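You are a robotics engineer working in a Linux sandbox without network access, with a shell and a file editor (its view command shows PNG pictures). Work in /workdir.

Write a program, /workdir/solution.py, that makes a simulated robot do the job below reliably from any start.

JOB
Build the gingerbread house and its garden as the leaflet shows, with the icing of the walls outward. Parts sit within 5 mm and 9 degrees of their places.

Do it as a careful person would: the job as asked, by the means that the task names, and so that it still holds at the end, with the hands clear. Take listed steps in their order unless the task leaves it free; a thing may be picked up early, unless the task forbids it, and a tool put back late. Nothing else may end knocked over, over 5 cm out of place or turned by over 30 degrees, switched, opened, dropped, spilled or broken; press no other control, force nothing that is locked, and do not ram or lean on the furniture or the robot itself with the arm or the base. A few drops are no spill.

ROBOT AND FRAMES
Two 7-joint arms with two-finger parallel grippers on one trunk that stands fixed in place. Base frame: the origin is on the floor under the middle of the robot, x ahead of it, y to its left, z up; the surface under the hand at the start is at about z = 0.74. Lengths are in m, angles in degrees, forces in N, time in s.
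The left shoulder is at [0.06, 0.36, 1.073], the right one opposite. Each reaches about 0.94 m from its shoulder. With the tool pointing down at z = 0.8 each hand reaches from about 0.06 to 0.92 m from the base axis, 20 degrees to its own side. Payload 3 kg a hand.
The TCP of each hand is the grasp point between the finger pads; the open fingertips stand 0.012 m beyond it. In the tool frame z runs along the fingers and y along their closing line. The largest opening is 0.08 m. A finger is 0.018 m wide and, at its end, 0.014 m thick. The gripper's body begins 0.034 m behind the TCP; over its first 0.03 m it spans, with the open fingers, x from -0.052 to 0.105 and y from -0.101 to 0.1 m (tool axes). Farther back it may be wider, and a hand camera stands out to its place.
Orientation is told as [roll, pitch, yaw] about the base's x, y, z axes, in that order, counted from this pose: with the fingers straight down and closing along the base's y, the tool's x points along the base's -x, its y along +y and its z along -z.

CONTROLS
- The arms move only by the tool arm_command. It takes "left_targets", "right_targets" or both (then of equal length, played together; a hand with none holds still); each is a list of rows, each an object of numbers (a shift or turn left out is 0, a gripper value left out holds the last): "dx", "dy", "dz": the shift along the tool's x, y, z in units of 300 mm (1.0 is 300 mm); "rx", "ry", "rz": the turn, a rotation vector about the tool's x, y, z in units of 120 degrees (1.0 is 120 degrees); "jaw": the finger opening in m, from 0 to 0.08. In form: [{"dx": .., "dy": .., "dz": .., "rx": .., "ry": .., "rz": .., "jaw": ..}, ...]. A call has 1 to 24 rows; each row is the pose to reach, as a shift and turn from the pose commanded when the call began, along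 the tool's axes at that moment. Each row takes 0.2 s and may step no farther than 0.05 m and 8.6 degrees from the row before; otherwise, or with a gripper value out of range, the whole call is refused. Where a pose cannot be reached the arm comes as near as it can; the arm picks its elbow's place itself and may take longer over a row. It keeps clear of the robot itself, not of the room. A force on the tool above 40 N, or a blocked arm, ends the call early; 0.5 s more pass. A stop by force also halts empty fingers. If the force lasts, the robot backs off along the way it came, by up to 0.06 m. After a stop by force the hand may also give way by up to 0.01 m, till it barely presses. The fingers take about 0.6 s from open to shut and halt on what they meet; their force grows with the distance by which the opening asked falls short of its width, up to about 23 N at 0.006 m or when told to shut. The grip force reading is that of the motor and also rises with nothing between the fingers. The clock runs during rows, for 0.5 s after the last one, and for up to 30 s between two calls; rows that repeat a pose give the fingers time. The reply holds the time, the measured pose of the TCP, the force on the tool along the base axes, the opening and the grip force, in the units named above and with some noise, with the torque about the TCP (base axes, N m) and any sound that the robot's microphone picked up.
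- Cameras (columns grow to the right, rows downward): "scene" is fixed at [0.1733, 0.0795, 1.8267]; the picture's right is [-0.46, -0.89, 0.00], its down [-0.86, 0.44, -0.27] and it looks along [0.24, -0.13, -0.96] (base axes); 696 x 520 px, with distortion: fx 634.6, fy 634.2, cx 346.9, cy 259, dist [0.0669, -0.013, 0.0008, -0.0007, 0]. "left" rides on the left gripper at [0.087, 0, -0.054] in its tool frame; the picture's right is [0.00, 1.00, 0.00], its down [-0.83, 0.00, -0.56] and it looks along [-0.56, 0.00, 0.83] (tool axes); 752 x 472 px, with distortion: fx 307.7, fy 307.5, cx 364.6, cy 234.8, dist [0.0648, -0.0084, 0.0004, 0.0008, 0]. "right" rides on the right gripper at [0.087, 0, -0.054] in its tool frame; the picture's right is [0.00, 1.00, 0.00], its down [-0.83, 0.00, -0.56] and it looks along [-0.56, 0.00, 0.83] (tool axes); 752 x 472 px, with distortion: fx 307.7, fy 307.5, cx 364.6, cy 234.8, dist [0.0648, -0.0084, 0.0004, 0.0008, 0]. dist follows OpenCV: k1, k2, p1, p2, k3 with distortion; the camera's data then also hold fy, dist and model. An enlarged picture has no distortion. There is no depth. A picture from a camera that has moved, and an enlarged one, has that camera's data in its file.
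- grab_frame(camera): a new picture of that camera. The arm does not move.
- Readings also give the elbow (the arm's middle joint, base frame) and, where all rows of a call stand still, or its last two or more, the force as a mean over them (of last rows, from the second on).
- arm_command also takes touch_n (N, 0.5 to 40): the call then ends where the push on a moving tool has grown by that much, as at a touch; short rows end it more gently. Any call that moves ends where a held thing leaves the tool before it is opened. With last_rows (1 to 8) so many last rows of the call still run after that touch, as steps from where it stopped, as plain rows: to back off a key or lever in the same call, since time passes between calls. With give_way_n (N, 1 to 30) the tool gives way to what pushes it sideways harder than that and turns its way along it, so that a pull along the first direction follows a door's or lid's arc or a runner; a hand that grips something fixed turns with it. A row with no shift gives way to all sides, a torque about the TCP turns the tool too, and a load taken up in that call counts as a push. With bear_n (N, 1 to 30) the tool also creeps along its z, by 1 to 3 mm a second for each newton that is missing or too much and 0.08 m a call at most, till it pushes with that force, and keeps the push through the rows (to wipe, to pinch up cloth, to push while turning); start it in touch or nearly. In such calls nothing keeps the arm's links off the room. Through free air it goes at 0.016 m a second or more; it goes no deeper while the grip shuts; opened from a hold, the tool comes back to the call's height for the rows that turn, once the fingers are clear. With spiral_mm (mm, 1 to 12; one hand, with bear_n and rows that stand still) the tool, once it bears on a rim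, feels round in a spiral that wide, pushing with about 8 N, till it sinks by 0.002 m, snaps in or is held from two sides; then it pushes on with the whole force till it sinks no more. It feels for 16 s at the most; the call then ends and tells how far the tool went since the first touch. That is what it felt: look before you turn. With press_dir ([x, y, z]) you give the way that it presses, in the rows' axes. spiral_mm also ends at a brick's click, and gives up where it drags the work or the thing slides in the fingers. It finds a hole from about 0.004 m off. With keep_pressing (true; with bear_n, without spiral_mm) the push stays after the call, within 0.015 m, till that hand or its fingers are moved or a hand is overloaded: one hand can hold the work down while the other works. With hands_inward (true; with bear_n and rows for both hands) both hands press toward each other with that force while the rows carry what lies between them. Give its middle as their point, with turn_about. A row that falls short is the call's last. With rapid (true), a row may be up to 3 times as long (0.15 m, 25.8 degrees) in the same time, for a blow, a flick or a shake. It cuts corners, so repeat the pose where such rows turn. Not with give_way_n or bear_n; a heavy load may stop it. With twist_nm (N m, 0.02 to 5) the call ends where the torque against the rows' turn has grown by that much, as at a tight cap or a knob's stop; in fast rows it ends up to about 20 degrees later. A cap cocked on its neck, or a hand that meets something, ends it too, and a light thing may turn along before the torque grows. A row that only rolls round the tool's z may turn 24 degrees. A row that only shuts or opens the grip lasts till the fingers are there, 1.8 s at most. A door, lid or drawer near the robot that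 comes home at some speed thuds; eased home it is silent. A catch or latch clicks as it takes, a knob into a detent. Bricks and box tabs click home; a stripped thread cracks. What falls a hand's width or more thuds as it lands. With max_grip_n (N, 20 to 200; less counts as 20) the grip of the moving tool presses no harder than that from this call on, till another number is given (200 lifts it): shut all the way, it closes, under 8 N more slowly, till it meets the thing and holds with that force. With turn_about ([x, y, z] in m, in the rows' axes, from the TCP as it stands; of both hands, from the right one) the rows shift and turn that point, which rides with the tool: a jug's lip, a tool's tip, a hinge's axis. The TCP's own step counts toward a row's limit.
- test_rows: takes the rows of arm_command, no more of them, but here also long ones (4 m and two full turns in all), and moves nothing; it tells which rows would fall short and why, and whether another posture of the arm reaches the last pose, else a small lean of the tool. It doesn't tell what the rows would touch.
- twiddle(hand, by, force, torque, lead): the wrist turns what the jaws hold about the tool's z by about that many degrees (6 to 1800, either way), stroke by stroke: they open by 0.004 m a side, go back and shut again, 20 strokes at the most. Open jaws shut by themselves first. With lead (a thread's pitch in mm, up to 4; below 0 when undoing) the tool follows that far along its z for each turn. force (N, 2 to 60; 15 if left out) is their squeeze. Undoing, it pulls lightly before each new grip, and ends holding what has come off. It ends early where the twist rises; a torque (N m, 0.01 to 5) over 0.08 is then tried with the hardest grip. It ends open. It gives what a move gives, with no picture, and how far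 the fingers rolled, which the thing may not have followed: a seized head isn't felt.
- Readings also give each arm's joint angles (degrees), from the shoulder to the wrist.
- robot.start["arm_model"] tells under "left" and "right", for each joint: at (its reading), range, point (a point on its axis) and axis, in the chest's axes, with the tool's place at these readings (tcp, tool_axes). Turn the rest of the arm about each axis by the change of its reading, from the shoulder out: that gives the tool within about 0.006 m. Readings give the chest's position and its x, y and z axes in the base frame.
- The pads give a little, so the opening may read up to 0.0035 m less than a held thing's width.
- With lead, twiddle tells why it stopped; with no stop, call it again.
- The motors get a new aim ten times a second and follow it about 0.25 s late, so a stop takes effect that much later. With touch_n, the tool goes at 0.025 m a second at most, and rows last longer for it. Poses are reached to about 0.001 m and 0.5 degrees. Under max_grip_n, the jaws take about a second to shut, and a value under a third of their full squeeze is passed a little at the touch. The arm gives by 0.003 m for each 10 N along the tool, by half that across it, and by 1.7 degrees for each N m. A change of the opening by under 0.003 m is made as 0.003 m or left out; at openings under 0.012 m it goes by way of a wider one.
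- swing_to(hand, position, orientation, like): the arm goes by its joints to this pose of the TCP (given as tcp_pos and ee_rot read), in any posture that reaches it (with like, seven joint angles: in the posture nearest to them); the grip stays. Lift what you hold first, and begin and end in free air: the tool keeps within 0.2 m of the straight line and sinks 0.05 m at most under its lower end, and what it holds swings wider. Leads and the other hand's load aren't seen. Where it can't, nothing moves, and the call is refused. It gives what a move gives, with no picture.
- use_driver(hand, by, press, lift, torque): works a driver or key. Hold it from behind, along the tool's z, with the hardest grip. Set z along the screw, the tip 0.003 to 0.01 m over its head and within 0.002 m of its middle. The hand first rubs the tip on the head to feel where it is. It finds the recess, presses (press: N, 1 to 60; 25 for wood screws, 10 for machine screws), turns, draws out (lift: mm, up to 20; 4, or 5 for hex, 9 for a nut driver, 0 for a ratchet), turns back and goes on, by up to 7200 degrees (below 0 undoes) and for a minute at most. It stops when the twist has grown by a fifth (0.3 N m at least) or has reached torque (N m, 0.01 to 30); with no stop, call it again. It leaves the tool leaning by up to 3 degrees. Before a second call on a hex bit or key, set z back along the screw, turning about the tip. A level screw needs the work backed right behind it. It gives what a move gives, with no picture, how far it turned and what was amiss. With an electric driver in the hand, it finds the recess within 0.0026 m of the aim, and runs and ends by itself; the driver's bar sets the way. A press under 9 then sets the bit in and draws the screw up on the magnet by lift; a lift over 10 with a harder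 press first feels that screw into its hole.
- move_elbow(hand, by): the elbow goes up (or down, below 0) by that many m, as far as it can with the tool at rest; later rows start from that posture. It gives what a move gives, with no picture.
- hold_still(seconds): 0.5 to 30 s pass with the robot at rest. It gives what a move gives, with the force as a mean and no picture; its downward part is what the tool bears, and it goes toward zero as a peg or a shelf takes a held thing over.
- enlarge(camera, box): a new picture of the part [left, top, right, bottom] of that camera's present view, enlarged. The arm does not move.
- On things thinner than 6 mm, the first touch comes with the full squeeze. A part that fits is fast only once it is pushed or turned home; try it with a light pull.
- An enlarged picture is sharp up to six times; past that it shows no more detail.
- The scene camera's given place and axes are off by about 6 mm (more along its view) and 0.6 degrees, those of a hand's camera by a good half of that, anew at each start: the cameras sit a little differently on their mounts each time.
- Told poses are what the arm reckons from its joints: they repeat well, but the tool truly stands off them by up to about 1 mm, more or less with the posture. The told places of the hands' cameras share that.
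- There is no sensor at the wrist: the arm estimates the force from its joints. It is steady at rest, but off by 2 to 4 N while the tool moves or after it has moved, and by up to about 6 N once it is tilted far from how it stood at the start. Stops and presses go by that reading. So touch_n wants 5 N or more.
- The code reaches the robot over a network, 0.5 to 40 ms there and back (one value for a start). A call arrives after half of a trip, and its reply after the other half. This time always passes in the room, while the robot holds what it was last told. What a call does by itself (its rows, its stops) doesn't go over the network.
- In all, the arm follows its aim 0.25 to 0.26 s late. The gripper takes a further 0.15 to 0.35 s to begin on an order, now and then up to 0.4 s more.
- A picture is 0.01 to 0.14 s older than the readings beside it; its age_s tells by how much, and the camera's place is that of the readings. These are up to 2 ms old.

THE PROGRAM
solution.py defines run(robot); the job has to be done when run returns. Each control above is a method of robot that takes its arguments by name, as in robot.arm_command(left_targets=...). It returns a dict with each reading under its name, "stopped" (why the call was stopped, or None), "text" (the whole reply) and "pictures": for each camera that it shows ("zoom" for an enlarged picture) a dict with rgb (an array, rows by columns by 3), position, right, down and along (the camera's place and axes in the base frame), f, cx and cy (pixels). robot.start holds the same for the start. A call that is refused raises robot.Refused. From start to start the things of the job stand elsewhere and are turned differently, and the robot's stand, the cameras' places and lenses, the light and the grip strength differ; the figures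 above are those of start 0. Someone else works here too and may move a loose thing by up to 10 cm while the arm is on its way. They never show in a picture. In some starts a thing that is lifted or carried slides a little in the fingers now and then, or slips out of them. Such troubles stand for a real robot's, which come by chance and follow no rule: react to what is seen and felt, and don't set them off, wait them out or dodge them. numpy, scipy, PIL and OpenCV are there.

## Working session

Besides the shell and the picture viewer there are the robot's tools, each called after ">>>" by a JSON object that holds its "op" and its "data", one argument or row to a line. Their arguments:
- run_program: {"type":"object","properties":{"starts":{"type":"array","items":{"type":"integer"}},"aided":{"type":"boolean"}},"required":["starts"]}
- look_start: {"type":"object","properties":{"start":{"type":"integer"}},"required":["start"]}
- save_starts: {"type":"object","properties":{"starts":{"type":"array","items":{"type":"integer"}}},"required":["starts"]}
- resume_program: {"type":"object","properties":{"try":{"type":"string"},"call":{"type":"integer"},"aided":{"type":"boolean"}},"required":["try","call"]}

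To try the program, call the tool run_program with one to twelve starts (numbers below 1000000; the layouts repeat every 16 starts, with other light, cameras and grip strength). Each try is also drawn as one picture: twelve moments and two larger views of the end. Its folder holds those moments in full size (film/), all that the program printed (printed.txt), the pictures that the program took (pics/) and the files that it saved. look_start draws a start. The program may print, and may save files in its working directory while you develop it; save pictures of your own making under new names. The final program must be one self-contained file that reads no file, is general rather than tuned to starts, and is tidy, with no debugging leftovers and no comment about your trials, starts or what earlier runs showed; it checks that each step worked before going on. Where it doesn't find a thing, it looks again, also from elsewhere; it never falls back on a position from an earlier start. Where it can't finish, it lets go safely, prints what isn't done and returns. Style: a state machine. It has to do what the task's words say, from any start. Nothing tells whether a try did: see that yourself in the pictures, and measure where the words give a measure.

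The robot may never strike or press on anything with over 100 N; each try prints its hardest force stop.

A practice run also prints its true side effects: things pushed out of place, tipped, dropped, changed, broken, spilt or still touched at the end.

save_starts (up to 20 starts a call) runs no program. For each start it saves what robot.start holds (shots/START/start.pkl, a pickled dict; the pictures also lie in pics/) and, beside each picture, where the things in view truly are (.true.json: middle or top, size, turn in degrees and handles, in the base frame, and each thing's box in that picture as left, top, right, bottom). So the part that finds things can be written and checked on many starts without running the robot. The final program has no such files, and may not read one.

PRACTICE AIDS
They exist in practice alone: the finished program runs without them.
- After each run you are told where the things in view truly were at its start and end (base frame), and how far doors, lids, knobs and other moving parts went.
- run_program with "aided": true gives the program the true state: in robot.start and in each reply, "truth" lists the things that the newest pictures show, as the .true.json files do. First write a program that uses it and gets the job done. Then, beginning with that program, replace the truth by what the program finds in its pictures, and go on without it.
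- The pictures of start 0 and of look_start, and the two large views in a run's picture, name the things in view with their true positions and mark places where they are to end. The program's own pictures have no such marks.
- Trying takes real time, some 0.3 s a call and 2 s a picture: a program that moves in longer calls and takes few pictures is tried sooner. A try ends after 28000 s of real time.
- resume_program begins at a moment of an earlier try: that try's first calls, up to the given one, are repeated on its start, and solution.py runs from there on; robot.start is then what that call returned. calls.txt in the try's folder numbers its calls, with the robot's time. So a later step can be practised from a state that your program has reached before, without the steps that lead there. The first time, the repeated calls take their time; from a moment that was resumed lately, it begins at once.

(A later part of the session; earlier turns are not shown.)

```bash
cd /workdir; wc -l dev/src/*.py dev/*.py; cat dev/kin.txt | tail -60; ps aux | grep python | head
```

```text
    92 dev/src/10_geometry.py
   187 dev/src/20_shapes.py
   288 dev/src/30_vision.py
    83 dev/src/35_search.py
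   148 dev/src/40_parts.py
   197 dev/src/50_arm.py
   278 dev/src/60_plan.py
   277 dev/src/65_world.py
   348 dev/src/70_job.py
    37 dev/ba0.py
    62 dev/ba1.py
     9 dev/build.py
    76 dev/debug.py
    15 dev/ex1.py
    31 dev/ex2.py
    20 dev/k1.py
    17 dev/k2.py
    44 dev/kin.py
    41 dev/lib0.py
    15 dev/m1.py
     8 dev/m2.py
    33 dev/m3.py
    12 dev/mont.py
    34 dev/off.py
     1 dev/s0.py
    24 dev/show.py
    27 dev/sim.py
  1898 dev/sol.py
    25 dev/sum.py
    14 dev/t1.py
    34 dev/t2.py
    24 dev/t3.py
    21 dev/t4.py
    13 dev/t5.py
    17 dev/t6.py
    22 dev/t7.py
    40 dev/u.py
    26 dev/x.py
  4538 total
0 0:l0.6 1:l0.9 2:l0.8 3:l1.1 4:r1.2 5:r1.5 6:[PLAN:no grip would do] [PLAN:no grip would do] [PLAN:no grip would do] 7:l1.0 8:l1.3 9:l2.3 10:l2.4 11:r1.4 12:r6.2 13:r3.7 14:r6.9 15:r7.0 16:l3.5 17:r5.1 18:l2.8 19:l6.0 [PICK:the part cannot be reached] r4.8 | moves 359 cpu 133
1 0:l0.7 1:l0.8 2:l1.1 3:l1.4 4:r1.3 5:r1.7 6:r5.1>(lolli) r4.9 7:l1.6 8:l2.3 9:l2.4 10:l2.5 11:r6.7 12:r6.5 13:r3.9 14:r7.9>(red g) r6.7 15:r6.6 16:[PLAN:no grip would do] [PLAN:no grip would do] [PLAN:no grip would do] 17:[PLAN:no grip would do] [PLAN:no grip would do] [PLAN:no grip would do] 18:l3.2 19:r7.8 | moves 431 cpu 166
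3 0:l0.6 1:l0.8 2:l1.0 3:l1.4 4:r1.3 5:r1.4 6:r4.6 7:l1.4 8:l1.9 9:l2.2 10:l2.4 11:l4.2>(lolli) r3.7>(lolli) r6.8 12:r5.3 13:r4.8 14:r6.6 15:r6.7 16:r4.6 17:l3.7 18:l2.9 19:r4.9 | moves 373 cpu 139
2 0:l0.5 1:l0.9 2:l0.8 3:l0.9 4:r1.2 5:r1.2 6:r4.0 7:r0.7 8:l0.7 9:l2.5 10:l2.3 11:r4.0>(lolli) r8.1 12:r6.3 13:r3.2 14:r6.9 15:r5.1>(red g) r1.4>(red g) r4.0>(green) r7.0 16:[PLAN:no grip would do] [PLAN:no grip would do] [PLAN:no grip would do] 17:r3.7 18:l2.8 19:l4.8 | moves 423 cpu 184
4 0:l0.7 1:l0.8 2:l1.1 3:l1.4 4:r1.4 5:r1.5 6:r4.9 7:l1.6 8:l2.3 9:l2.4 10:l2.5 11:l5.6 12:r6.1 13:r4.2 [PICK:the part cannot be reached] r5.2 [PICK:the part cannot be reached] r8.0 14:r6.8 15:r6.8 16:l5.0 17:r7.3 18:l3.5 19:l8.7 | moves 365 cpu 107
5 0:l1.0 1:r7.6>(lolli) l0.9 2:l1.2 3:l1.4 4:r1.1 5:r1.6 6:[PLAN:no grip would do] [PLAN:no grip would do] [PLAN:no grip would do] 7:l2.2 8:l2.0 9:l2.4 10:l2.3 11:r5.0>(lolli) l6.8 12:r4.5 13:r4.5 [PICK:the part cannot be reached] r4.7 [PICK:the part cannot be reached] r8.4 14:r6.6 15:r6.6 16:r5.0 17:r7.2 18:r3.3 19:l8.0 | moves 393 cpu 142
6 0:l0.5 1:l0.8 2:l0.7 3:l0.9 4:r1.4 5:r1.4 6:r4.4 7:l1.3 8:l0.7 9:l2.4 10:l2.3 11:l8.8 12:r6.2 13:r3.0 14:r8.6 15:r6.9 16:r3.5 17:r6.4 18:l2.7 19:l5.0 | moves 353 cpu 112
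8 0:l0.6 1:l0.8 2:l0.8 3:l0.4 4:r1.6 5:r2.4 6:r5.6 7:l1.0 8:l1.1 9:l2.1 10:l2.1 11:r2.7 12:r6.4 13:r2.3 14:r6.7 15:r6.7 16:r2.9 17:r3.3 18:l3.4 19:l4.1 | moves 327 cpu 113
7 0:l0.6 1:l1.1 2:l0.9 3:l1.3 4:r1.2 5:r1.4 6:r5.4>(lolli) r4.7 7:l1.5 8:l1.7 9:l2.4 10:l2.4 11:r7.2 12:r6.2 13:r5.1 [PICK:the part cannot be reached] r6.6 [PICK:the part cannot be reached] r8.4 14:r3.1>(red g) (PLAN 14s) r7.0 15:r10.8>(green) r7.2 16:[PLAN:no grip would do] [PLAN:no grip would do] [PLAN:no grip would do] 17:[PLAN:no grip would do] [PLAN:no grip would do] [PLAN:no grip would do] 18:l2.9 [CARRY:no free way for the left arm] [CARRY:no free way for the left arm] [CARRY:no free way for the left arm] 19:r3.9 | moves 439 cpu 199
10 0:l0.6 1:l0.7 2:l0.8 3:l1.0 4:r1.4 5:r1.4 6:r4.1 7:l1.1 8:l1.1 9:l2.2 10:l2.3 11:l4.0 12:r4.9 13:r3.1 14:r3.0>(red g) r6.8 15:r6.8 16:r3.8 17:r9.3>(red g) r3.8 18:l2.9 19:l5.6 | moves 372 cpu 112
9 0:l0.8 1:l0.9 2:l1.8 3:l1.5 4:r1.8 5:r1.3 6:r5.0 7:l1.4 8:l2.2 9:l2.1 10:l2.5 11:r3.9>(lolli) l7.5 12:r6.4 13:r4.3 [PICK:the part cannot be reached] r4.8 [PICK:the part cannot be reached] r7.3>(candy) r5.8>(candy) r5.8>(candy) r2.4>(red g) (PLAN 17s) r2.3>(green) (PLAN 17s) r2.3>(red g) (PLAN 15s) r1.3>(green) (PLAN 15s) r2.4>(green) r1.4>(green) (PLAN 15s) r1.2>(red g) (PLAN 17s) r1.4>(red g) (PLAN 16s) [PLAN:no grip would do] 14:r6.8 15:r6.8 16:r3.0 17:r5.3 18:l3.1 19:r5.6 | moves 552 cpu 353
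11 0:l1.1 1:l0.4 2:l0.6 3:l0.9 4:r1.3 5:r1.2 6:r3.9 7:l0.6 8:l0.9 9:l2.3 10:l2.3 11:r4.5>(lolli) r3.6>(lolli) r3.6>(lolli) r1.8>(red g) r1.2>(red g) r7.3>(candy) r4.9>(candy) r7.3>(candy) r5.0>(candy) r1.9>(red g) (PLAN 14s) r2.3>(red g) (PLAN 12s) r1.7>(green) r1.5>(green) [PLAN:no grip would do] [PLAN:no grip would do] [PLAN:no grip would do] 12:r5.0>(candy) [PLAN:no grip would do] [PLAN:no grip would do] [PLAN:no grip would do] 13:[PLAN:no grip would do] [PLAN:no grip would do] [PLAN:no grip would do] 14:r6.9 15:r8.1 16:[PLAN:no grip would do] [PLAN:no grip would do] [PLAN:no grip would do] 17:r3.6 18:l2.6 19:r4.5 | moves 594 cpu 279
12 0:l0.5 1:l0.9 2:l0.7 3:l0.9 4:r1.4 5:r2.0 6:r5.4>(lolli) r4.0 7:r0.8 8:l0.7 9:l2.5 10:l2.3 11:r7.1 12:r6.3 13:r2.4 14:r6.9 15:r7.3 16:[PLAN:no grip would do] [PLAN:no grip would do] [PLAN:no grip would do] 17:r3.6 18:l2.7 19:l4.6 | moves 347 cpu 91
agent     4296  0.0  0.0   4320  2668 ?        S    17:12   0:00 grep python
```

```bash
cd /workdir/dev/src; cat 10_geometry.py 20_shapes.py
```

```text
"""Builds the gingerbread house and its garden.

The job is a state machine (class Job): survey the table, then for each part of the leaflet
find it, plan a grip, pick it, carry it, seat it and verify it.  Things are found by fitting
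their shapes to the pictures of the hand cameras, which are calibrated on the holes of the base.

Lengths are in mm and angles in degrees; a pose is a 4x4 matrix in the robot's base frame.
"""
import itertools
from collections import namedtuple
from enum import Enum
from functools import cached_property

import cv2
import numpy as np
from scipy import ndimage
from scipy.optimize import least_squares
from scipy.spatial import ConvexHull
from scipy.spatial.transform import Rotation


# ------------------------------------------------------------------------------------- geometry

def frame(place=(0, 0, 0), rx=0.0, ry=0.0, rz=0.0):
    """The pose at a place, turned about x, y and z in that order."""
    pose = np.eye(4)
    pose[:3, :3] = Rotation.from_euler("xyz", [rx, ry, rz], degrees=True).as_matrix()
    pose[:3, 3] = place
    return pose


def twist(vector):
    """The pose (or poses) of a shift and a rotation vector."""
    vector = np.asarray(vector, float)
    pose = np.zeros(vector.shape[:-1] + (4, 4))
    pose[..., :3, :3] = Rotation.from_rotvec(vector[..., 3:], degrees=True).as_matrix()
    pose[..., :3, 3] = vector[..., :3]
    pose[..., 3, 3] = 1
    return pose


def offset(origin, pose):
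    """The shift and the rotation vector that lead from origin to pose, in the axes of origin."""
    step = inverse(origin) @ pose
    return np.r_[step[:3, 3], Rotation.from_matrix(step[:3, :3]).as_rotvec(degrees=True)]


def inverse(pose):
    return np.linalg.inv(pose)


def moved(pose, points):
    """The points, given in the frame of a pose (or of several), in the frame outside it."""
    points = np.asarray(points, float)
    if pose.ndim == 2:
        return points @ pose[:3, :3].T + pose[:3, 3]
    return points @ pose[:, :3, :3].transpose(0, 2, 1) + pose[:, None, :3, 3]


def shifted(pose, shift):
    pose = pose.copy()
    pose[..., :3, 3] += shift
    return pose


def raised(pose, height):
    return shifted(pose, (0, 0, height))


def norm(vectors):
    return np.linalg.norm(vectors, axis=-1)


def unit(vectors):
    return vectors / (norm(vectors)[..., None] + 1e-12)


def angle(a, b):
    return np.degrees(np.arccos(np.clip((unit(np.asarray(a, float)) * unit(np.asarray(b, float))).sum(-1), -1, 1)))


def heading(vector):
    return np.degrees(np.arctan2(vector[1], vector[0]))


def ramp(value, zero, one):
    return np.clip((value - zero) / (one - zero), 0, 1)


UP = np.array([0.0, 0.0, 1.0])
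DOWN = frame(ry=180)
HALF_TURN = frame(rz=180)


# --------------------------------------------------------------------------------------- shapes

GINGER, WOOD, RED, GREEN, YELLOW, WHITE, DARK = (1 << bit for bit in range(7))
STRIPED = RED | WHITE

Rim = namedtuple("Rim", "point tangent outward faces colour")


class Shape:
    """A solid made of convex pieces, each a cloud of corners with a colour, and of dark holes in its top.

    It looks the same after each of spins equal turns about its z.
    """

    def __init__(self, pieces, holes=(), spins=1, spacing=2.5, rim_above=-np.inf):
        self.pieces = [np.asarray(corners, float) for corners, _ in pieces]
        self.colours = np.array([colour for _, colour in pieces])
        self.corners = np.vstack(self.pieces)
        self.centre = (self.corners.min(0) + self.corners.max(0)) / 2
        self.radius = norm(self.corners - self.centre).max()
        self.holes = holes
        self.spins = np.array([frame(rz=360 * k / spins) for k in range(spins)])
        self.hulls = [ConvexHull(corners) for corners in self.pieces]
        self.planes = [np.unique(hull.equations.round(5), axis=0) for hull in self.hulls]
        samples = [sample for hull, colour in zip(self.hulls, self.colours)
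                   for sample in self._edges(hull, colour, spacing) if sample[0][2] > rim_above]
        samples += [sample for hole in holes for sample in self._hole(hole)]
        self.rim = Rim(*(np.array(column) for column in zip(*samples)))
        self.core, self.core_colour = self._core()

    @staticmethod
    def _edges(hull, colour, spacing):
        for face, (corners, neighbours) in enumerate(zip(hull.simplices, hull.neighbors)):
            for opposite, other in enumerate(neighbours):
                normals = hull.equations[[face, other], :3]
                if other > face and normals[0] @ normals[1] < 0.9999:
                    a, b = hull.points[np.delete(corners, opposite)]
                    for point in along(a, b, spacing):
                        yield point, unit(b - a), normals.sum(0), normals, colour

    @staticmethod
    def _hole(outline):
        for a, b in zip(outline, np.roll(outline, -1, 0)):
            outward = np.cross(unit(b - a), UP)
            for point in along(a, b, 3.0):
                yield point, unit(b - a), outward, (UP - 1.5 * outward, -UP), DARK

    def _core(self):
        """Points spread through the solid, with their colours."""
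        random = np.random.default_rng(0)
        share = np.array([hull.area for hull in self.hulls])
        points, colours = [], []
        for corners, planes, colour, count in zip(self.pieces, self.planes, self.colours, 80 * share / share.sum()):
            cloud = random.uniform(corners.min(0), corners.max(0), (2000, 3))
            cloud = cloud[(cloud @ planes[:, :3].T + planes[:, 3]).max(1) < -1.0]
            gap = norm(cloud - cloud.mean(0))
            for _ in range(max(int(count), 6)):
                points.append(cloud[np.argmax(gap)])
                colours.append(colour)
                gap = np.minimum(gap, norm(cloud - points[-1]))
        return np.array(points), np.array(colours)

    @cached_property
    def skin(self):
        """The corners, and points along the edges and over the faces."""
        faces = [along(start, end, 5.0) for hull in self.hulls for a, b, c in hull.points[hull.simplices]
                 for start, end in zip(np.linspace(a, b, 24), np.linspace(a, c, 24))]
        return np.vstack([thinned(self.corners, 2.0), thinned(self.rim.point, 3.5), thinned(np.vstack(faces), 8.0)])


class Body:
    """A shape at a pose."""

    def __init__(self, shape, pose=None):
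        self.shape, self.pose = shape, pose

    @property
    def centre(self):
        return moved(self.pose, self.shape.centre)


def difference(shape, pose, other):
    """How far the shape's middle is shifted between two poses, and the least angle by which it is turned."""
    shift = norm(moved(pose, shape.centre) - moved(other, shape.centre))
    if len(shape.spins) > 2:
        turn = angle(pose[:3, 2], other[:3, 2])
        return shift, min(turn, 180 - turn) if shape is STICK else turn
    return shift, min(norm(offset(pose @ spin, other)[3:]) for spin in shape.spins)


def along(a, b, spacing):
    count = max(1, int(round(norm(b - a) / spacing)))
    return a + (np.arange(count)[:, None] + 0.5) / count * (b - a)


def thinned(points, spacing):
    return points[np.unique(np.round(points / spacing), axis=0, return_index=True)[1]]


def box(xs, ys, zs):
    return np.array(list(itertools.product(xs, ys, zs)), float)


def turned(profile, sides=20):
    """The corners of a solid of revolution about z, from (radius, height) pairs."""
    turns = np.arange(sides) * 2 * np.pi / sides
    return np.array([(r * np.cos(a), r * np.sin(a), z) for r, z in profile for a in turns])


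def rod(a, b, radius):
    axis = unit(np.subtract(b, a))
    side = unit(np.cross(axis, (0.0, 1.0, 0.0)))
    ring = turned([(radius, 0)], 12) @ np.array([side, np.cross(axis, side), axis])
    return np.vstack([ring + a, ring + b])


def slab(half_x, half_y, radius, bottom, top=0.0):
    ring = turned([(radius, bottom), (radius, top)], 16) @ frame(rz=11.25)[:3, :3]
    return ring + np.sign(ring) * (half_x - radius, half_y - radius, 0)


def biscuit(middles, sides=(), tab=None):
    """A plate in the xz plane, from the right halves of its middle pieces and from its pieces on the right."""
    if tab:
        middles = middles + [[(tab, 0), (tab, -10), (tab - 1, -12), (tab - 3, -13)]]
    outlines = [[(sign * x, z) for x, z in half for sign in (1, -1)] for half in middles]
    outlines += [[(sign * x, z) for x, z in side] for side in sides for sign in (1, -1)]
    return Shape([([(x, y, z) for x, z in outline for y in (-4, 4)], GINGER) for outline in outlines], spins=2)


def slot(x, y, half_x, half_y):
    return np.array([(x + i * half_x, y + j * half_y, -1.3) for i, j in ((1, 1), (-1, 1), (-1, -1), (1, -1))])


def bore(x, y, radius):
    return turned([(radius, -1.3)], 16 if radius > 4 else 10) + (x, y, 0)


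def cane():
    bend = [(12 - 12 * np.cos(a), 0, 46 + 12 * np.sin(a)) for a in np.linspace(0, np.pi, 7)]
    spine = np.array([(0, 0, -14)] + bend + [(24, 0, 39.5)], float)
    return Shape([(rod(a - unit(b - a) * (a[2] > 0), b, 4.9), STRIPED) for a, b in zip(spine, spine[1:])])


GABLE = biscuit([[(46, 0), (46, 63.3), (2.2, 94)]],
                [[(46, 38), (58.5, 45.5), (56, 56.3), (46, 63.3)],
                 [(58.5, 45.5), (66.5, 57.5), (61, 61.5), (56, 56.3)]], tab=30)
WALL = biscuit([[(41, 0), (41, 60)]], tab=24)
FENCE = biscuit([[(38, 0), (38, 24)]], [[(x - 9.5, 24), (x + 9.5, 24), (x, 32)] for x in (9.5, 28.5)], tab=22)
LOWER_TREE = biscuit([[(31, 0), (31, 2), (17, 22)], [(25.5, 22), (20, 31)]],
                     [[(4.6, 31), (20, 31), (12, 44), (4.6, 44)], [(4.6, 44), (19.5, 44), (7.3, 64), (4.6, 64)]], tab=14)
UPPER_TREE = biscuit([[(20, 31), (12, 44)], [(19.5, 44), (0.3, 76)]],
                     [[(4.6, 0), (31, 0), (31, 2), (17, 22), (4.6, 22)], [(4.6, 22), (25.5, 22), (20, 31), (4.6, 31)]])
ROOF = Shape([(turned([(10, 7), (10, 19.5), (8, 22)]), RED), (box((-33, 33), (-62, 62), (0, 7)), GINGER)],
             spins=2)
STICK = Shape([(turned([(7, -60), (7, 60)]), STRIPED)], spins=24)
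CANE = cane()
LOLLIPOP = Shape([(moved(frame(rx=90), turned([(13, -5), (15, -3), (15, 3), (13, 5)], 28)), YELLOW),
                  (turned([(2.3, -60), (2.3, -14)], 10), WHITE)], spins=2)
GUMDROP_PROFILE = [(8.5, 0), (9, 1), (8.6, 14), (7.8, 17.5), (6.2, 20)]
RED_GUMDROP = Shape([(turned(GUMDROP_PROFILE), RED)], spins=24)
GREEN_GUMDROP = Shape([(turned(GUMDROP_PROFILE), GREEN)], spins=24)

BASE_HOLES = ([slot(0, y, 30.5, 4.25) for y in (-16, 76)] + [bore(-116, -38, 2.8)]
              + [hole for side in (-1, 1) for hole in (
                  slot(42 * side, 30, 4.25, 24.5), slot(108 * side, 44, 14.5, 4.25), slot(98 * side, -90, 22.5, 4.25),
                  bore(21 * side, -52, 9.7), bore(21 * side, -90, 9.7), bore(62 * side, -52, 5.1))])
BASE_HEIGHT, TRAY_HEIGHT = 20.0, 18.0
BASE = Shape([(slab(146.8, 106.8, 15, -BASE_HEIGHT), WHITE), (slab(150, 110, 15, -BASE_HEIGHT, -15), WHITE)],
             BASE_HOLES, spacing=8, rim_above=-0.1)
RACK = Shape([(slab(110, 145, 8, -TRAY_HEIGHT), WOOD)], spacing=6)
BOARD = Shape([(slab(110, 145, 8, -TRAY_HEIGHT), WOOD)]
              + [(box((x - 4, x + 4), (y - 2.5, y + 2.5), (0, 8)), 0) for x in (-45, 45) for y in (-27.5, -8.5)],
              spacing=6)
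LEAFLET = Shape([([(x, y, z) for x in (-230, 230) for y, z in ((0, 0), (120, 275), (150, 275), (260, 0))], WHITE)],
                spacing=50)
NEIGHBOURS = Shape([(box((-700, -160), (-250, 400), (-TRAY_HEIGHT, 60)), 0)], spacing=200)

FINGER = Shape([(box((-9, 9), (0, 14.5), (-7, 12)), DARK),
                (np.vstack([box((-9, 9), (2, 15), (-7,)), box((-10.5, 10.5), (2, 26), (-25, -34))]), WHITE)])
PALM = Shape([(np.vstack([box((-19, 19), (-101, 101), (-34,)), box((-31, 31), (-101, 101), (-100, -110))]), WHITE),
              (box((-52, -20), (-16, 16), (-46, -82)), DARK),
              ([(x, y, -h) for x, h in ((76, 62), (97, 49), (111, 69), (91, 83)) for y in (-14, 14)], DARK),
              ([(x, y, -h) for x, h in ((25, 88), (25, 102), (80, 66), (90, 80)) for y in (-10, 10)], DARK),
              (turned([(46, -105), (46, -160)], 12), WHITE)], spacing=4)
```

```bash
cd /workdir/dev/src; cat 30_vision.py 35_search.py
```

```text
# --------------------------------------------------------------------------------------- vision

def likeness(rgb, white=200.0):
    """How much each pixel looks like each of the seven colours, from 0 to 1."""
    hue, sat, val = np.moveaxis(cv2.cvtColor(rgb / np.float32(255), cv2.COLOR_RGB2HSV), -1, 0)
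    hue = (hue + 60) % 360 - 60
    lit = ramp(val, 0.04, 0.1)
    pale = rgb.min(-1) / white
    past_red = ramp(hue - np.minimum(5 + 14 * val, 12), -2.5, 2.5)
    past_ginger = ramp(hue - 15 * sat - 12 * val, 7.5, 13)
    past_wood = ramp(hue + 30 * sat, 56, 62) * ramp(hue, 33, 38)
    past_yellow = ramp(hue, 65, 85)
    return np.stack([past_red * (1 - past_ginger) * ramp(sat, 0.3, 0.5) * lit,
                     past_ginger * (1 - past_wood) * ramp(sat, 0.2, 0.32) * ramp(val, 0.08, 0.2),
                     (1 - past_red) * ramp(hue, -25, -15) * ramp(sat, 0.22, 0.42) * ramp(val, 0.08, 0.18),
                     past_yellow * ramp(hue, 185, 165) * ramp(sat, 0.15, 0.3) * lit,
                     past_wood * (1 - past_yellow) * ramp(sat, 0.25, 0.4) * ramp(val, 0.15, 0.25),
                     ramp(pale, 0.42, 0.68) * ramp(sat, 0.33, 0.2),
                     ramp(pale, 0.62, 0.36)], -1).astype(np.float32)


def channels(colour):
    """The seven flags of a colour, or of each of several."""
    return (np.asarray(colour)[..., None] >> np.arange(7) & 1).astype(np.float32)


def cast(origin, rays, bodies):
    """For each ray: how far it gets, which of the bodies it meets (-1 for none) and the colour there."""
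    reach, which, colour = np.full(len(rays), np.inf), np.full(len(rays), -1), np.zeros(len(rays), int)
    for index, body in enumerate(bodies):
        near = np.flatnonzero(norm(np.cross(rays, body.centre - origin)) < body.shape.radius)
        if not near.size:
            continue
        start, ways = moved(inverse(body.pose), origin), rays[near] @ body.pose[:3, :3]
        for planes, paint in zip(body.shape.planes, body.shape.colours):
            enter, leave = crossing(planes, start, ways)
            hit = (enter < leave) & (enter > 10) & (enter < reach[near])
            reach[near[hit]], which[near[hit]], colour[near[hit]] = enter[hit], index, paint
    return reach, which, colour


def crossing(planes, starts, ways):
    """Where lines enter and leave a convex piece."""
    slope = ways @ planes[:, :3].T + 1e-9
    reach = -(starts @ planes[:, :3].T + planes[:, 3]) / slope
    return np.where(slope < 0, reach, -np.inf).max(-1), np.where(slope > 0, reach, np.inf).min(-1)


Edges = namedtuple("Edges", "point seen normal pixel expected")


class Camera:
    """A camera at a pose, with the lens told in one of its pictures and the hands that may stand in its view."""

    def __init__(self, picture, pose, hands):
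        self.pose, self.hands = pose, hands
        self.focus = np.array([picture["f"], picture.get("fy", picture["f"])])
        self.middle = np.array([picture["cx"], picture["cy"]]) - 0.5
        self.lens = np.array(picture.get("dist", np.zeros(5)))[:4]
        self.size = np.array(picture["rgb"].shape[1::-1])

    @property
    def origin(self):
        return self.pose[:3, 3]

    def project(self, points):
        """The pixels of points, and whether they lie in the picture."""
        local = moved(inverse(self.pose), points).astype(np.float32)
        depth = np.maximum(local[..., 2], 1)
        x, y = np.clip(local[..., 0] / depth, -1.6, 1.6), np.clip(local[..., 1] / depth, -1.6, 1.6)
        k1, k2, p1, p2 = self.lens.astype(np.float32)
        rr = x * x + y * y
        swell = 1 + rr * (k1 + k2 * rr)
        u = (x * swell + 2 * p1 * x * y + p2 * (rr + 2 * x * x)) * self.focus[0] + self.middle[0]
        v = (y * swell + 2 * p2 * x * y + p1 * (rr + 2 * y * y)) * self.focus[1] + self.middle[1]
        inside = (u > 0) & (v > 0) & (u < self.size[0] - 1) & (v < self.size[1] - 1) & (local[..., 2] > 10)
        return np.stack([u, v], -1).astype(np.float32), inside

    def sees(self, points, scene, margin=2.0):
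        """Whether each point lies in the picture with nothing before it."""
        reach = cast(self.origin, unit(points - self.origin), scene + self.hands)[0]
        return self.project(points)[1] & (reach > norm(points - self.origin) - margin)

    def outline(self, body, scene):
        """The samples of the body's rim that stand out against what lies behind them."""
        rim, turn = body.shape.rim, body.pose[:3, :3]
        facing = np.einsum("sfk,sk->sf", rim.faces, moved(inverse(body.pose), self.origin) - rim.point) > 0
        index = np.flatnonzero(facing[:, 0] != facing[:, 1])
        points, tangents = moved(body.pose, rim.point[index]), rim.tangent[index] @ turn.T
        normals = unit(np.cross(tangents, points - self.origin))
        normals *= np.sign((normals * (rim.outward[index] @ turn.T)).sum(1))[:, None]
        depth = norm(points - self.origin)
        aside = np.maximum(0.8, 1.5 * depth / self.focus[0])[:, None] * normals
        reach, which, behind = (values.reshape(2, -1) for values in cast(
            self.origin, unit(np.vstack([points - aside, points + aside]) - self.origin), [body] + scene + self.hands))
        colour = rim.colour[index] & ~behind[1]
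        good = ((which[0] == 0) & (reach[1] > depth - 4) & (colour > 0) & self.project(points)[1]
                & (np.abs((tangents * unit(points - self.origin)).sum(1)) < 0.94))
        return index[good], points[good], tangents[good], normals[good], colour[good]


class View(Camera):
    """A camera with its picture."""

    def __init__(self, picture, pose, hands, gain):
        super().__init__(picture, pose, hands)
        self.rgb = cv2.GaussianBlur(picture["rgb"].astype(np.float32), (0, 0), 0.6) * np.float32(gain)
        self.maps = {}

    def sample(self, image, points):
        """The image at a two-dimensional array of points, and whether each lies in it."""
        pixels, inside = self.project(points)
        return cv2.remap(image, pixels, None, cv2.INTER_LINEAR), inside

    def tint(self, points):
        """The colour cast at points that should be white."""
        rgb, inside = self.sample(self.rgb, points[None])
        white = np.median(rgb[inside], 0)
        return white / white.mean()

    def cover(self, bodies, colour=-1):
        """The pixels that the bodies, or their pieces of one colour, take up."""
        mask = np.zeros(self.rgb.shape[:2], np.uint8)
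        for body in bodies:
            for corners in itertools.compress(body.shape.pieces, body.shape.colours & colour):
                pixels, inside = self.project(moved(body.pose, np.linspace(corners, corners.mean(0), 3).reshape(-1, 3)))
                if inside.any():
                    cv2.fillConvexPoly(mask, cv2.convexHull(np.int32(pixels + 0.5)), 1)
        return cv2.dilate(mask, np.ones((5, 5))) > 0

    def map(self, colour):
        """A picture of 1 where the colour is, -1 where it is not and 0 where the robot hides the view."""
        if colour not in self.maps:
            ours = np.minimum(likeness(self.rgb) @ channels(colour), 1)
            self.maps[colour] = np.float32((2 * ours - 1) * ~self.cover(self.hands))
        return self.maps[colour]

    def edges(self, body, scene, reach):
        """Looks across the body's outline, as far as reach, for the steps where its colour ends."""
        index, points, tangents, normals, colour = self.outline(body, scene)
        if len(index) < 4:
            return None
        pixel = np.median(norm(points - self.origin)) / self.focus[0]
        step = max(0.7 * pixel, reach / 12)
        across = np.arange(-int(reach / step) - 6, int(reach / step) + 7) * step
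        rgb, inside = self.sample(self.rgb, points[:, None] + across[:, None] * normals[:, None])
        white = np.maximum(rgb.min(-1).max(-1), 110)[:, None]
        ours = np.minimum((likeness(rgb, white) * channels(colour)[:, None]).sum(-1), 1)
        ours = ndimage.grey_closing(ours, size=(1, int(3 / step) | 1))
        drop = ndimage.correlate1d(ours, np.array([1, 1, 1, 0, -1, -1, -1]) / 3)[:, 5:-5]
        rows = np.arange(len(index))[:, None]
        best = np.argmax(drop * (1 - 0.35 * (across[5:-5] / (reach + step)) ** 2), 1)[:, None]
        window = rgb[rows, best + np.arange(11)]
        change = unit(window[:, 1:4].mean(1) - window[:, 7:10].mean(1))
        slope = np.einsum("stk,sk->st", window[:, :-2] - window[:, 2:], change)
        peak = 2 + np.argmax(slope[:, 2:7], 1)[:, None]
        before, at, after = slope[rows, peak + (-1, 0, 1)].T
        fine = np.clip(0.5 * (before - after) / np.minimum(before - 2 * at + after, -1e-3), -1, 1)
        shift = across[(best + peak + 1)[:, 0]] + fine * step
        found = (drop[rows, best][:, 0] > 0.3) & inside[rows, best + 5][:, 0]
        seen = (points + shift[:, None] * normals)[found]
        expected = np.where(colour == body.shape.rim.colour[index], 1, 0.5).sum()
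        return Edges(body.shape.rim.point[index[found]], seen, unit(np.cross(tangents[found], seen - self.origin)),
                     pixel, expected)

    def fill(self, body, scene):
        """The share of the body's visible area that has its colour, and the share of the body that is visible."""
        points = moved(body.pose, body.shape.core)
        _, which, colour = cast(self.origin, unit(points - self.origin), [body] + scene + self.hands)
        rgb, inside = self.sample(self.rgb, points[None])
        shown = inside[0] & (which == 0)
        ours = np.minimum((likeness(rgb, 170.0)[0] * channels(colour)).sum(-1), 1)
        return ours[shown].sum() / max(shown.sum(), 1), shown.mean()


Fit = namedtuple("Fit", "pose quality last covariance")
FREE = (10, 10, 10, 20, 20, 20)
SLIDING = (10, 10, 0.5, 0.05, 0.05, 5)


def fit(body, views, scene, spread=FREE, reaches=(5, 3, 2, 1.5), axes=None):
    """Moves the body's outline onto the edges in the views.

    spread is how far it may shift along and turn about the given axes (else its own).  The result's quality,
    from 0 to 1, tells how well all views agree with it, and last the same for the last view alone.
    """
    axes = shifted(body.pose, body.centre - body.pose[:3, 3]) if axes is None else axes
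    start, count = inverse(axes) @ body.pose, len(views)
    prior = np.r_[spread, np.repeat([0.7] * (count - 1) + [0.15], 3)] ** -2.0
    state, information = np.zeros(6 + 3 * count), np.diag(prior)

    def as_seen(k):
        return Body(body.shape, axes @ shifted(twist(state[:6]), state[6 + 3 * k:9 + 3 * k]) @ start)

    def misses(k, edges):
        points = moved(as_seen(k).pose, edges.point)
        return points, ((points - edges.seen) * edges.normal).sum(1)

    found = {}
    for reach in reaches:
        found = {k: edges for k, view in enumerate(views) if (edges := view.edges(as_seen(k), scene, reach))}
        for tolerance in np.array([0.6, 0.35, 0.2, 0.2]) * reach:
            information, pull = np.diag(prior), -prior * state
            for k, edges in found.items():
                points, miss = misses(k, edges)
                normals = edges.normal @ axes[:3, :3]
                slopes = np.zeros((len(miss), len(state)))
                slopes[:, :3] = slopes[:, 6 + 3 * k:9 + 3 * k] = normals
                slopes[:, 3:6] = np.radians(np.cross(moved(inverse(axes), points) - state[:3], normals))
                weight = 1 / (1 + (miss / max(tolerance, 0.6 * edges.pixel)) ** 2) ** 1.5
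                weight *= min(1, 60 / edges.expected) / (0.15 + 0.4 * edges.pixel) ** 2
                information += slopes.T * weight @ slopes
                pull -= slopes.T * weight @ miss
            state += np.linalg.solve(information, pull)
    scores = np.zeros((count, 2))
    for k, edges in found.items():
        support = ramp(np.abs(misses(k, edges)[1]) / (0.3 + 0.7 * edges.pixel), 2, 1).sum() / edges.expected
        fill, shown = views[k].fill(as_seen(k), scene)
        scores[k] = min(support, 1) * ramp(fill, 0.1, 0.75), shown
    quality = scores[:, 0] @ scores[:, 1] / max(scores[:, 1].sum(), 0.25)
    return Fit(axes @ twist(state[:6]) @ start, quality, scores[-1, 0], np.linalg.inv(information)[:6, :6])


def plan_view(views, colour, xs, ys, z):
    """What the views show of a colour on a level, as an array over (y, x) from -1 to 1; 0 where none sees it."""
    points = np.stack(np.broadcast_arrays(xs[None, :], ys[:, None], z), -1)
    values = np.array([view.sample(view.map(colour), points)[0] for view in views])
    return np.float32(values.sum(0) / np.maximum((values != 0).sum(0), 1))


def match_template(views, colour, z, template, area, step, yaws, count=1):
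    """The best places and turns, as (score, pose), of a template on a level: a function of x and y to weights."""
    xs, ys = np.arange(*area[0], step), np.arange(*area[1], step)
    top = plan_view(views, colour, xs, ys, z)
    x, y = np.meshgrid(*[np.arange(-int(230 / step), int(230 / step) + 1) * step] * 2)
    best, turn = np.full(top.shape, -1, np.float32), np.zeros(top.shape)
    for yaw in yaws:
        cos, sin = np.cos(np.radians(yaw)), np.sin(np.radians(yaw))
        weights = np.float32(template(cos * x + sin * y, cos * y - sin * x))
        score = cv2.filter2D(top, -1, weights / np.abs(weights).sum(), borderType=cv2.BORDER_CONSTANT)
        turn[score > best] = yaw
        best = np.maximum(best, score)
    peaks = []
    for _ in range(count):
        row, column = np.unravel_index(np.argmax(best), best.shape)
        peaks.append((best[row, column], frame((xs[column], ys[row], z), rz=turn[row, column])))
        best[np.hypot(xs - xs[column], ys[:, None] - ys[row]) < 200] = -1
    return peaks


def slab_template(shape):
    """Weights for the top of a slab: for its face, against a band round it and against its holes."""
    def weights(x, y):
        beyond = np.maximum(np.abs(x) - shape.corners[:, 0].max(), np.abs(y) - shape.corners[:, 1].max())
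        result = np.select([beyond < -20, beyond < 0, beyond < 16], [0.25, 1.0, -1.0])
        for hole in shape.holes:
            (x0, y0, _), (x1, y1, _) = hole.min(0), hole.max(0)
            result[(x > x0) & (x < x1) & (y > y0) & (y < y1)] = -4
        return result
    return weights


def leaflet_template(x, y):
    """Weights for the foot of a leaflet that leans toward +y."""
    return np.select([(np.abs(x) < 205) & (y > 0) & (y < 30), (np.abs(x) < 228) & (y > -22) & (y < 8)], [1.0, -1.0])


def calibrate(shots, base):
    """The errors of the cameras' mounts, the offsets of the arms and the pose of the base.

    Each shot is (arm number, pose of the camera as told, fit of the base in its picture).
    """
    jitter = np.diag([0.35, 0.35, 0.35, 0.06, 0.06, 0.06]) ** 2
    whiten = [np.linalg.cholesky(np.linalg.inv(2 * found.covariance + jitter)).T for _, _, found in shots]
    spread = np.array([4, 4, 5, 0.6, 0.6, 0.6] * 2 + [1.0] * 6 + [50, 50, 1.0, 20])

    def unpack(x):
        return twist(x[:12].reshape(2, 6)), x[12:18].reshape(2, 3), base @ frame(x[18:21], rz=x[21])

    def errors(x):
        mounts, shifts, pose = unpack(x)
        misses = [weight @ offset(found.pose, told @ inverse(shifted(told @ mounts[arm], shifts[arm])) @ pose)
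                  for (arm, told, found), weight in zip(shots, whiten)]
        return np.concatenate(misses + [x / spread])

    return unpack(least_squares(errors, np.zeros(22), loss="soft_l1", f_scale=2.0).x)


def ground(points, slabs, table):
    """The height of the table, or of the slab on it, under each point."""
    height = np.full(points.shape[:-1], table)
    for body in slabs:
        local = moved(inverse(body.pose), points)
        height[(np.abs(local[..., :2]) < body.shape.pieces[0][:, :2].max(0)).all(-1)] = body.pose[2, 3]
    return height


class Search:
    """Looks for a loose thing in views of a scene, by where its colours agree in all of the views."""

    TURNS = twist(np.c_[np.zeros((2500, 3)), Rotation.random(2500, 0).as_rotvec(degrees=True)])

    def __init__(self, shape, views, scene, floor):
        self.shape, self.views, self.scene, self.floor = shape, views, scene, floor
        self.random = np.random.default_rng(0)
        self.mark = shape.colours[0]
        self.marked = shape.core[shape.core_colour == self.mark]
        self.maps = {colour: [self.unexplained(view, colour) for view in views] for colour in set(shape.colours)}

    def unexplained(self, view, colour):
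        """The view's map of a colour with stripes and icing closed, and with 0 where known things have that colour."""
        colour = RED if colour == STRIPED else colour
        image = view.map(colour)
        if self.mark == STRIPED or colour == GINGER:
            width = int(view.focus[0] / (45 if colour == GINGER else 30)) | 1
            image = cv2.morphologyEx(image, cv2.MORPH_CLOSE, cv2.getStructuringElement(cv2.MORPH_ELLIPSE, (width, width)))
        return image * ~view.cover(self.scene, colour)

    def seeds(self, area, count):
        """Points in the area, a pair of corners, where something of the thing's colour seems to be."""
        step, size = 4.0, norm(self.marked - self.marked.mean(0)).max()
        xs, ys, zs = (np.arange(low, high, step) for low, high in zip(*area))
        points = np.stack(np.meshgrid(zs, ys, xs, indexing="ij")[::-1], -1)
        votes = sum(np.maximum(view.sample(image, points.reshape(-1, len(xs), 3))[0], -0.5)
                    for view, image in zip(self.views, self.maps[self.mark])).reshape(points.shape[:3])
        votes = ndimage.gaussian_filter(np.maximum(votes - 0.8, 0) * (points[..., 2] > self.floor(points[0])),
                                        min(size / 3, 9) / step)
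        seeds = []
        while len(seeds) < count and votes.max() > 0.03:
            seeds.append(points.reshape(-1, 3)[np.argmax(votes)])
            votes[norm(points - seeds[-1]) < min(1.3 * size, 30)] = 0
        return seeds

    def agreement(self, poses, weights):
        """For each pose: how well the thing would lie within its colours in the views, and above the ground."""
        total = 0.0
        for colour, images in self.maps.items():
            points = moved(poses, self.shape.core[self.shape.core_colour == colour])
            values = sum(weight * view.sample(image, points)[0]
                         for view, image, weight in zip(self.views, images, weights) if weight) / weights.sum()
            total += (values - 2 * ramp(self.floor(points) - points[..., 2], 0, 8)).mean(1) / len(self.maps)
        return total

    def guesses(self, seed):
        """Some different poses near the seed that agree well with the views, each after its score."""
        weights = np.array([view.sees(seed + box((-5, 5), (-5, 5), (3,)), self.scene, 8).mean() for view in self.views])
        if np.count_nonzero(weights) < 2:
            return []
        anchor = frame(-self.marked.mean(0))
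        poses, starts, guesses = frame(seed) @ self.TURNS, [], []
        for pose in poses[np.argsort(-self.agreement(poses @ anchor, weights))[:200]]:
            if len(starts) < 4 and all(difference(self.shape, pose, other)[1] > 35 for other in starts):
                starts.append(pose)
        for pose in starts:
            spread = np.r_[np.ptp(self.marked, axis=0) / 7 + 1.5, 10, 10, 10]
            for _ in range(8):
                steps = self.random.normal(size=(120, 6)) * spread
                scores = self.agreement(pose @ twist(steps) @ anchor, weights)
                best = np.argsort(-scores)[:15]
                pose, spread = pose @ twist(steps[best].mean(0)), 0.4 * spread + 0.6 * steps[best].std(0)
            guesses.append((scores[best].mean(), pose @ anchor))
        return guesses

    def fits(self, area, count=6):
        """The fits of the shape in the area, the best first."""
        guesses = sorted((guess for seed in self.seeds(area, count) for guess in self.guesses(seed)), key=lambda g: -g[0])
        fits = [(score, fit(Body(self.shape, pose), self.views, self.scene, reaches=(6, 4, 2.5, 1.5)))
                for score, pose in guesses[:2 * count] if score > max(0.1, guesses[0][0] - 0.45)]
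        return [found for _, found in sorted(fits, key=lambda pair: -pair[1].quality - 0.5 * pair[0])]
```

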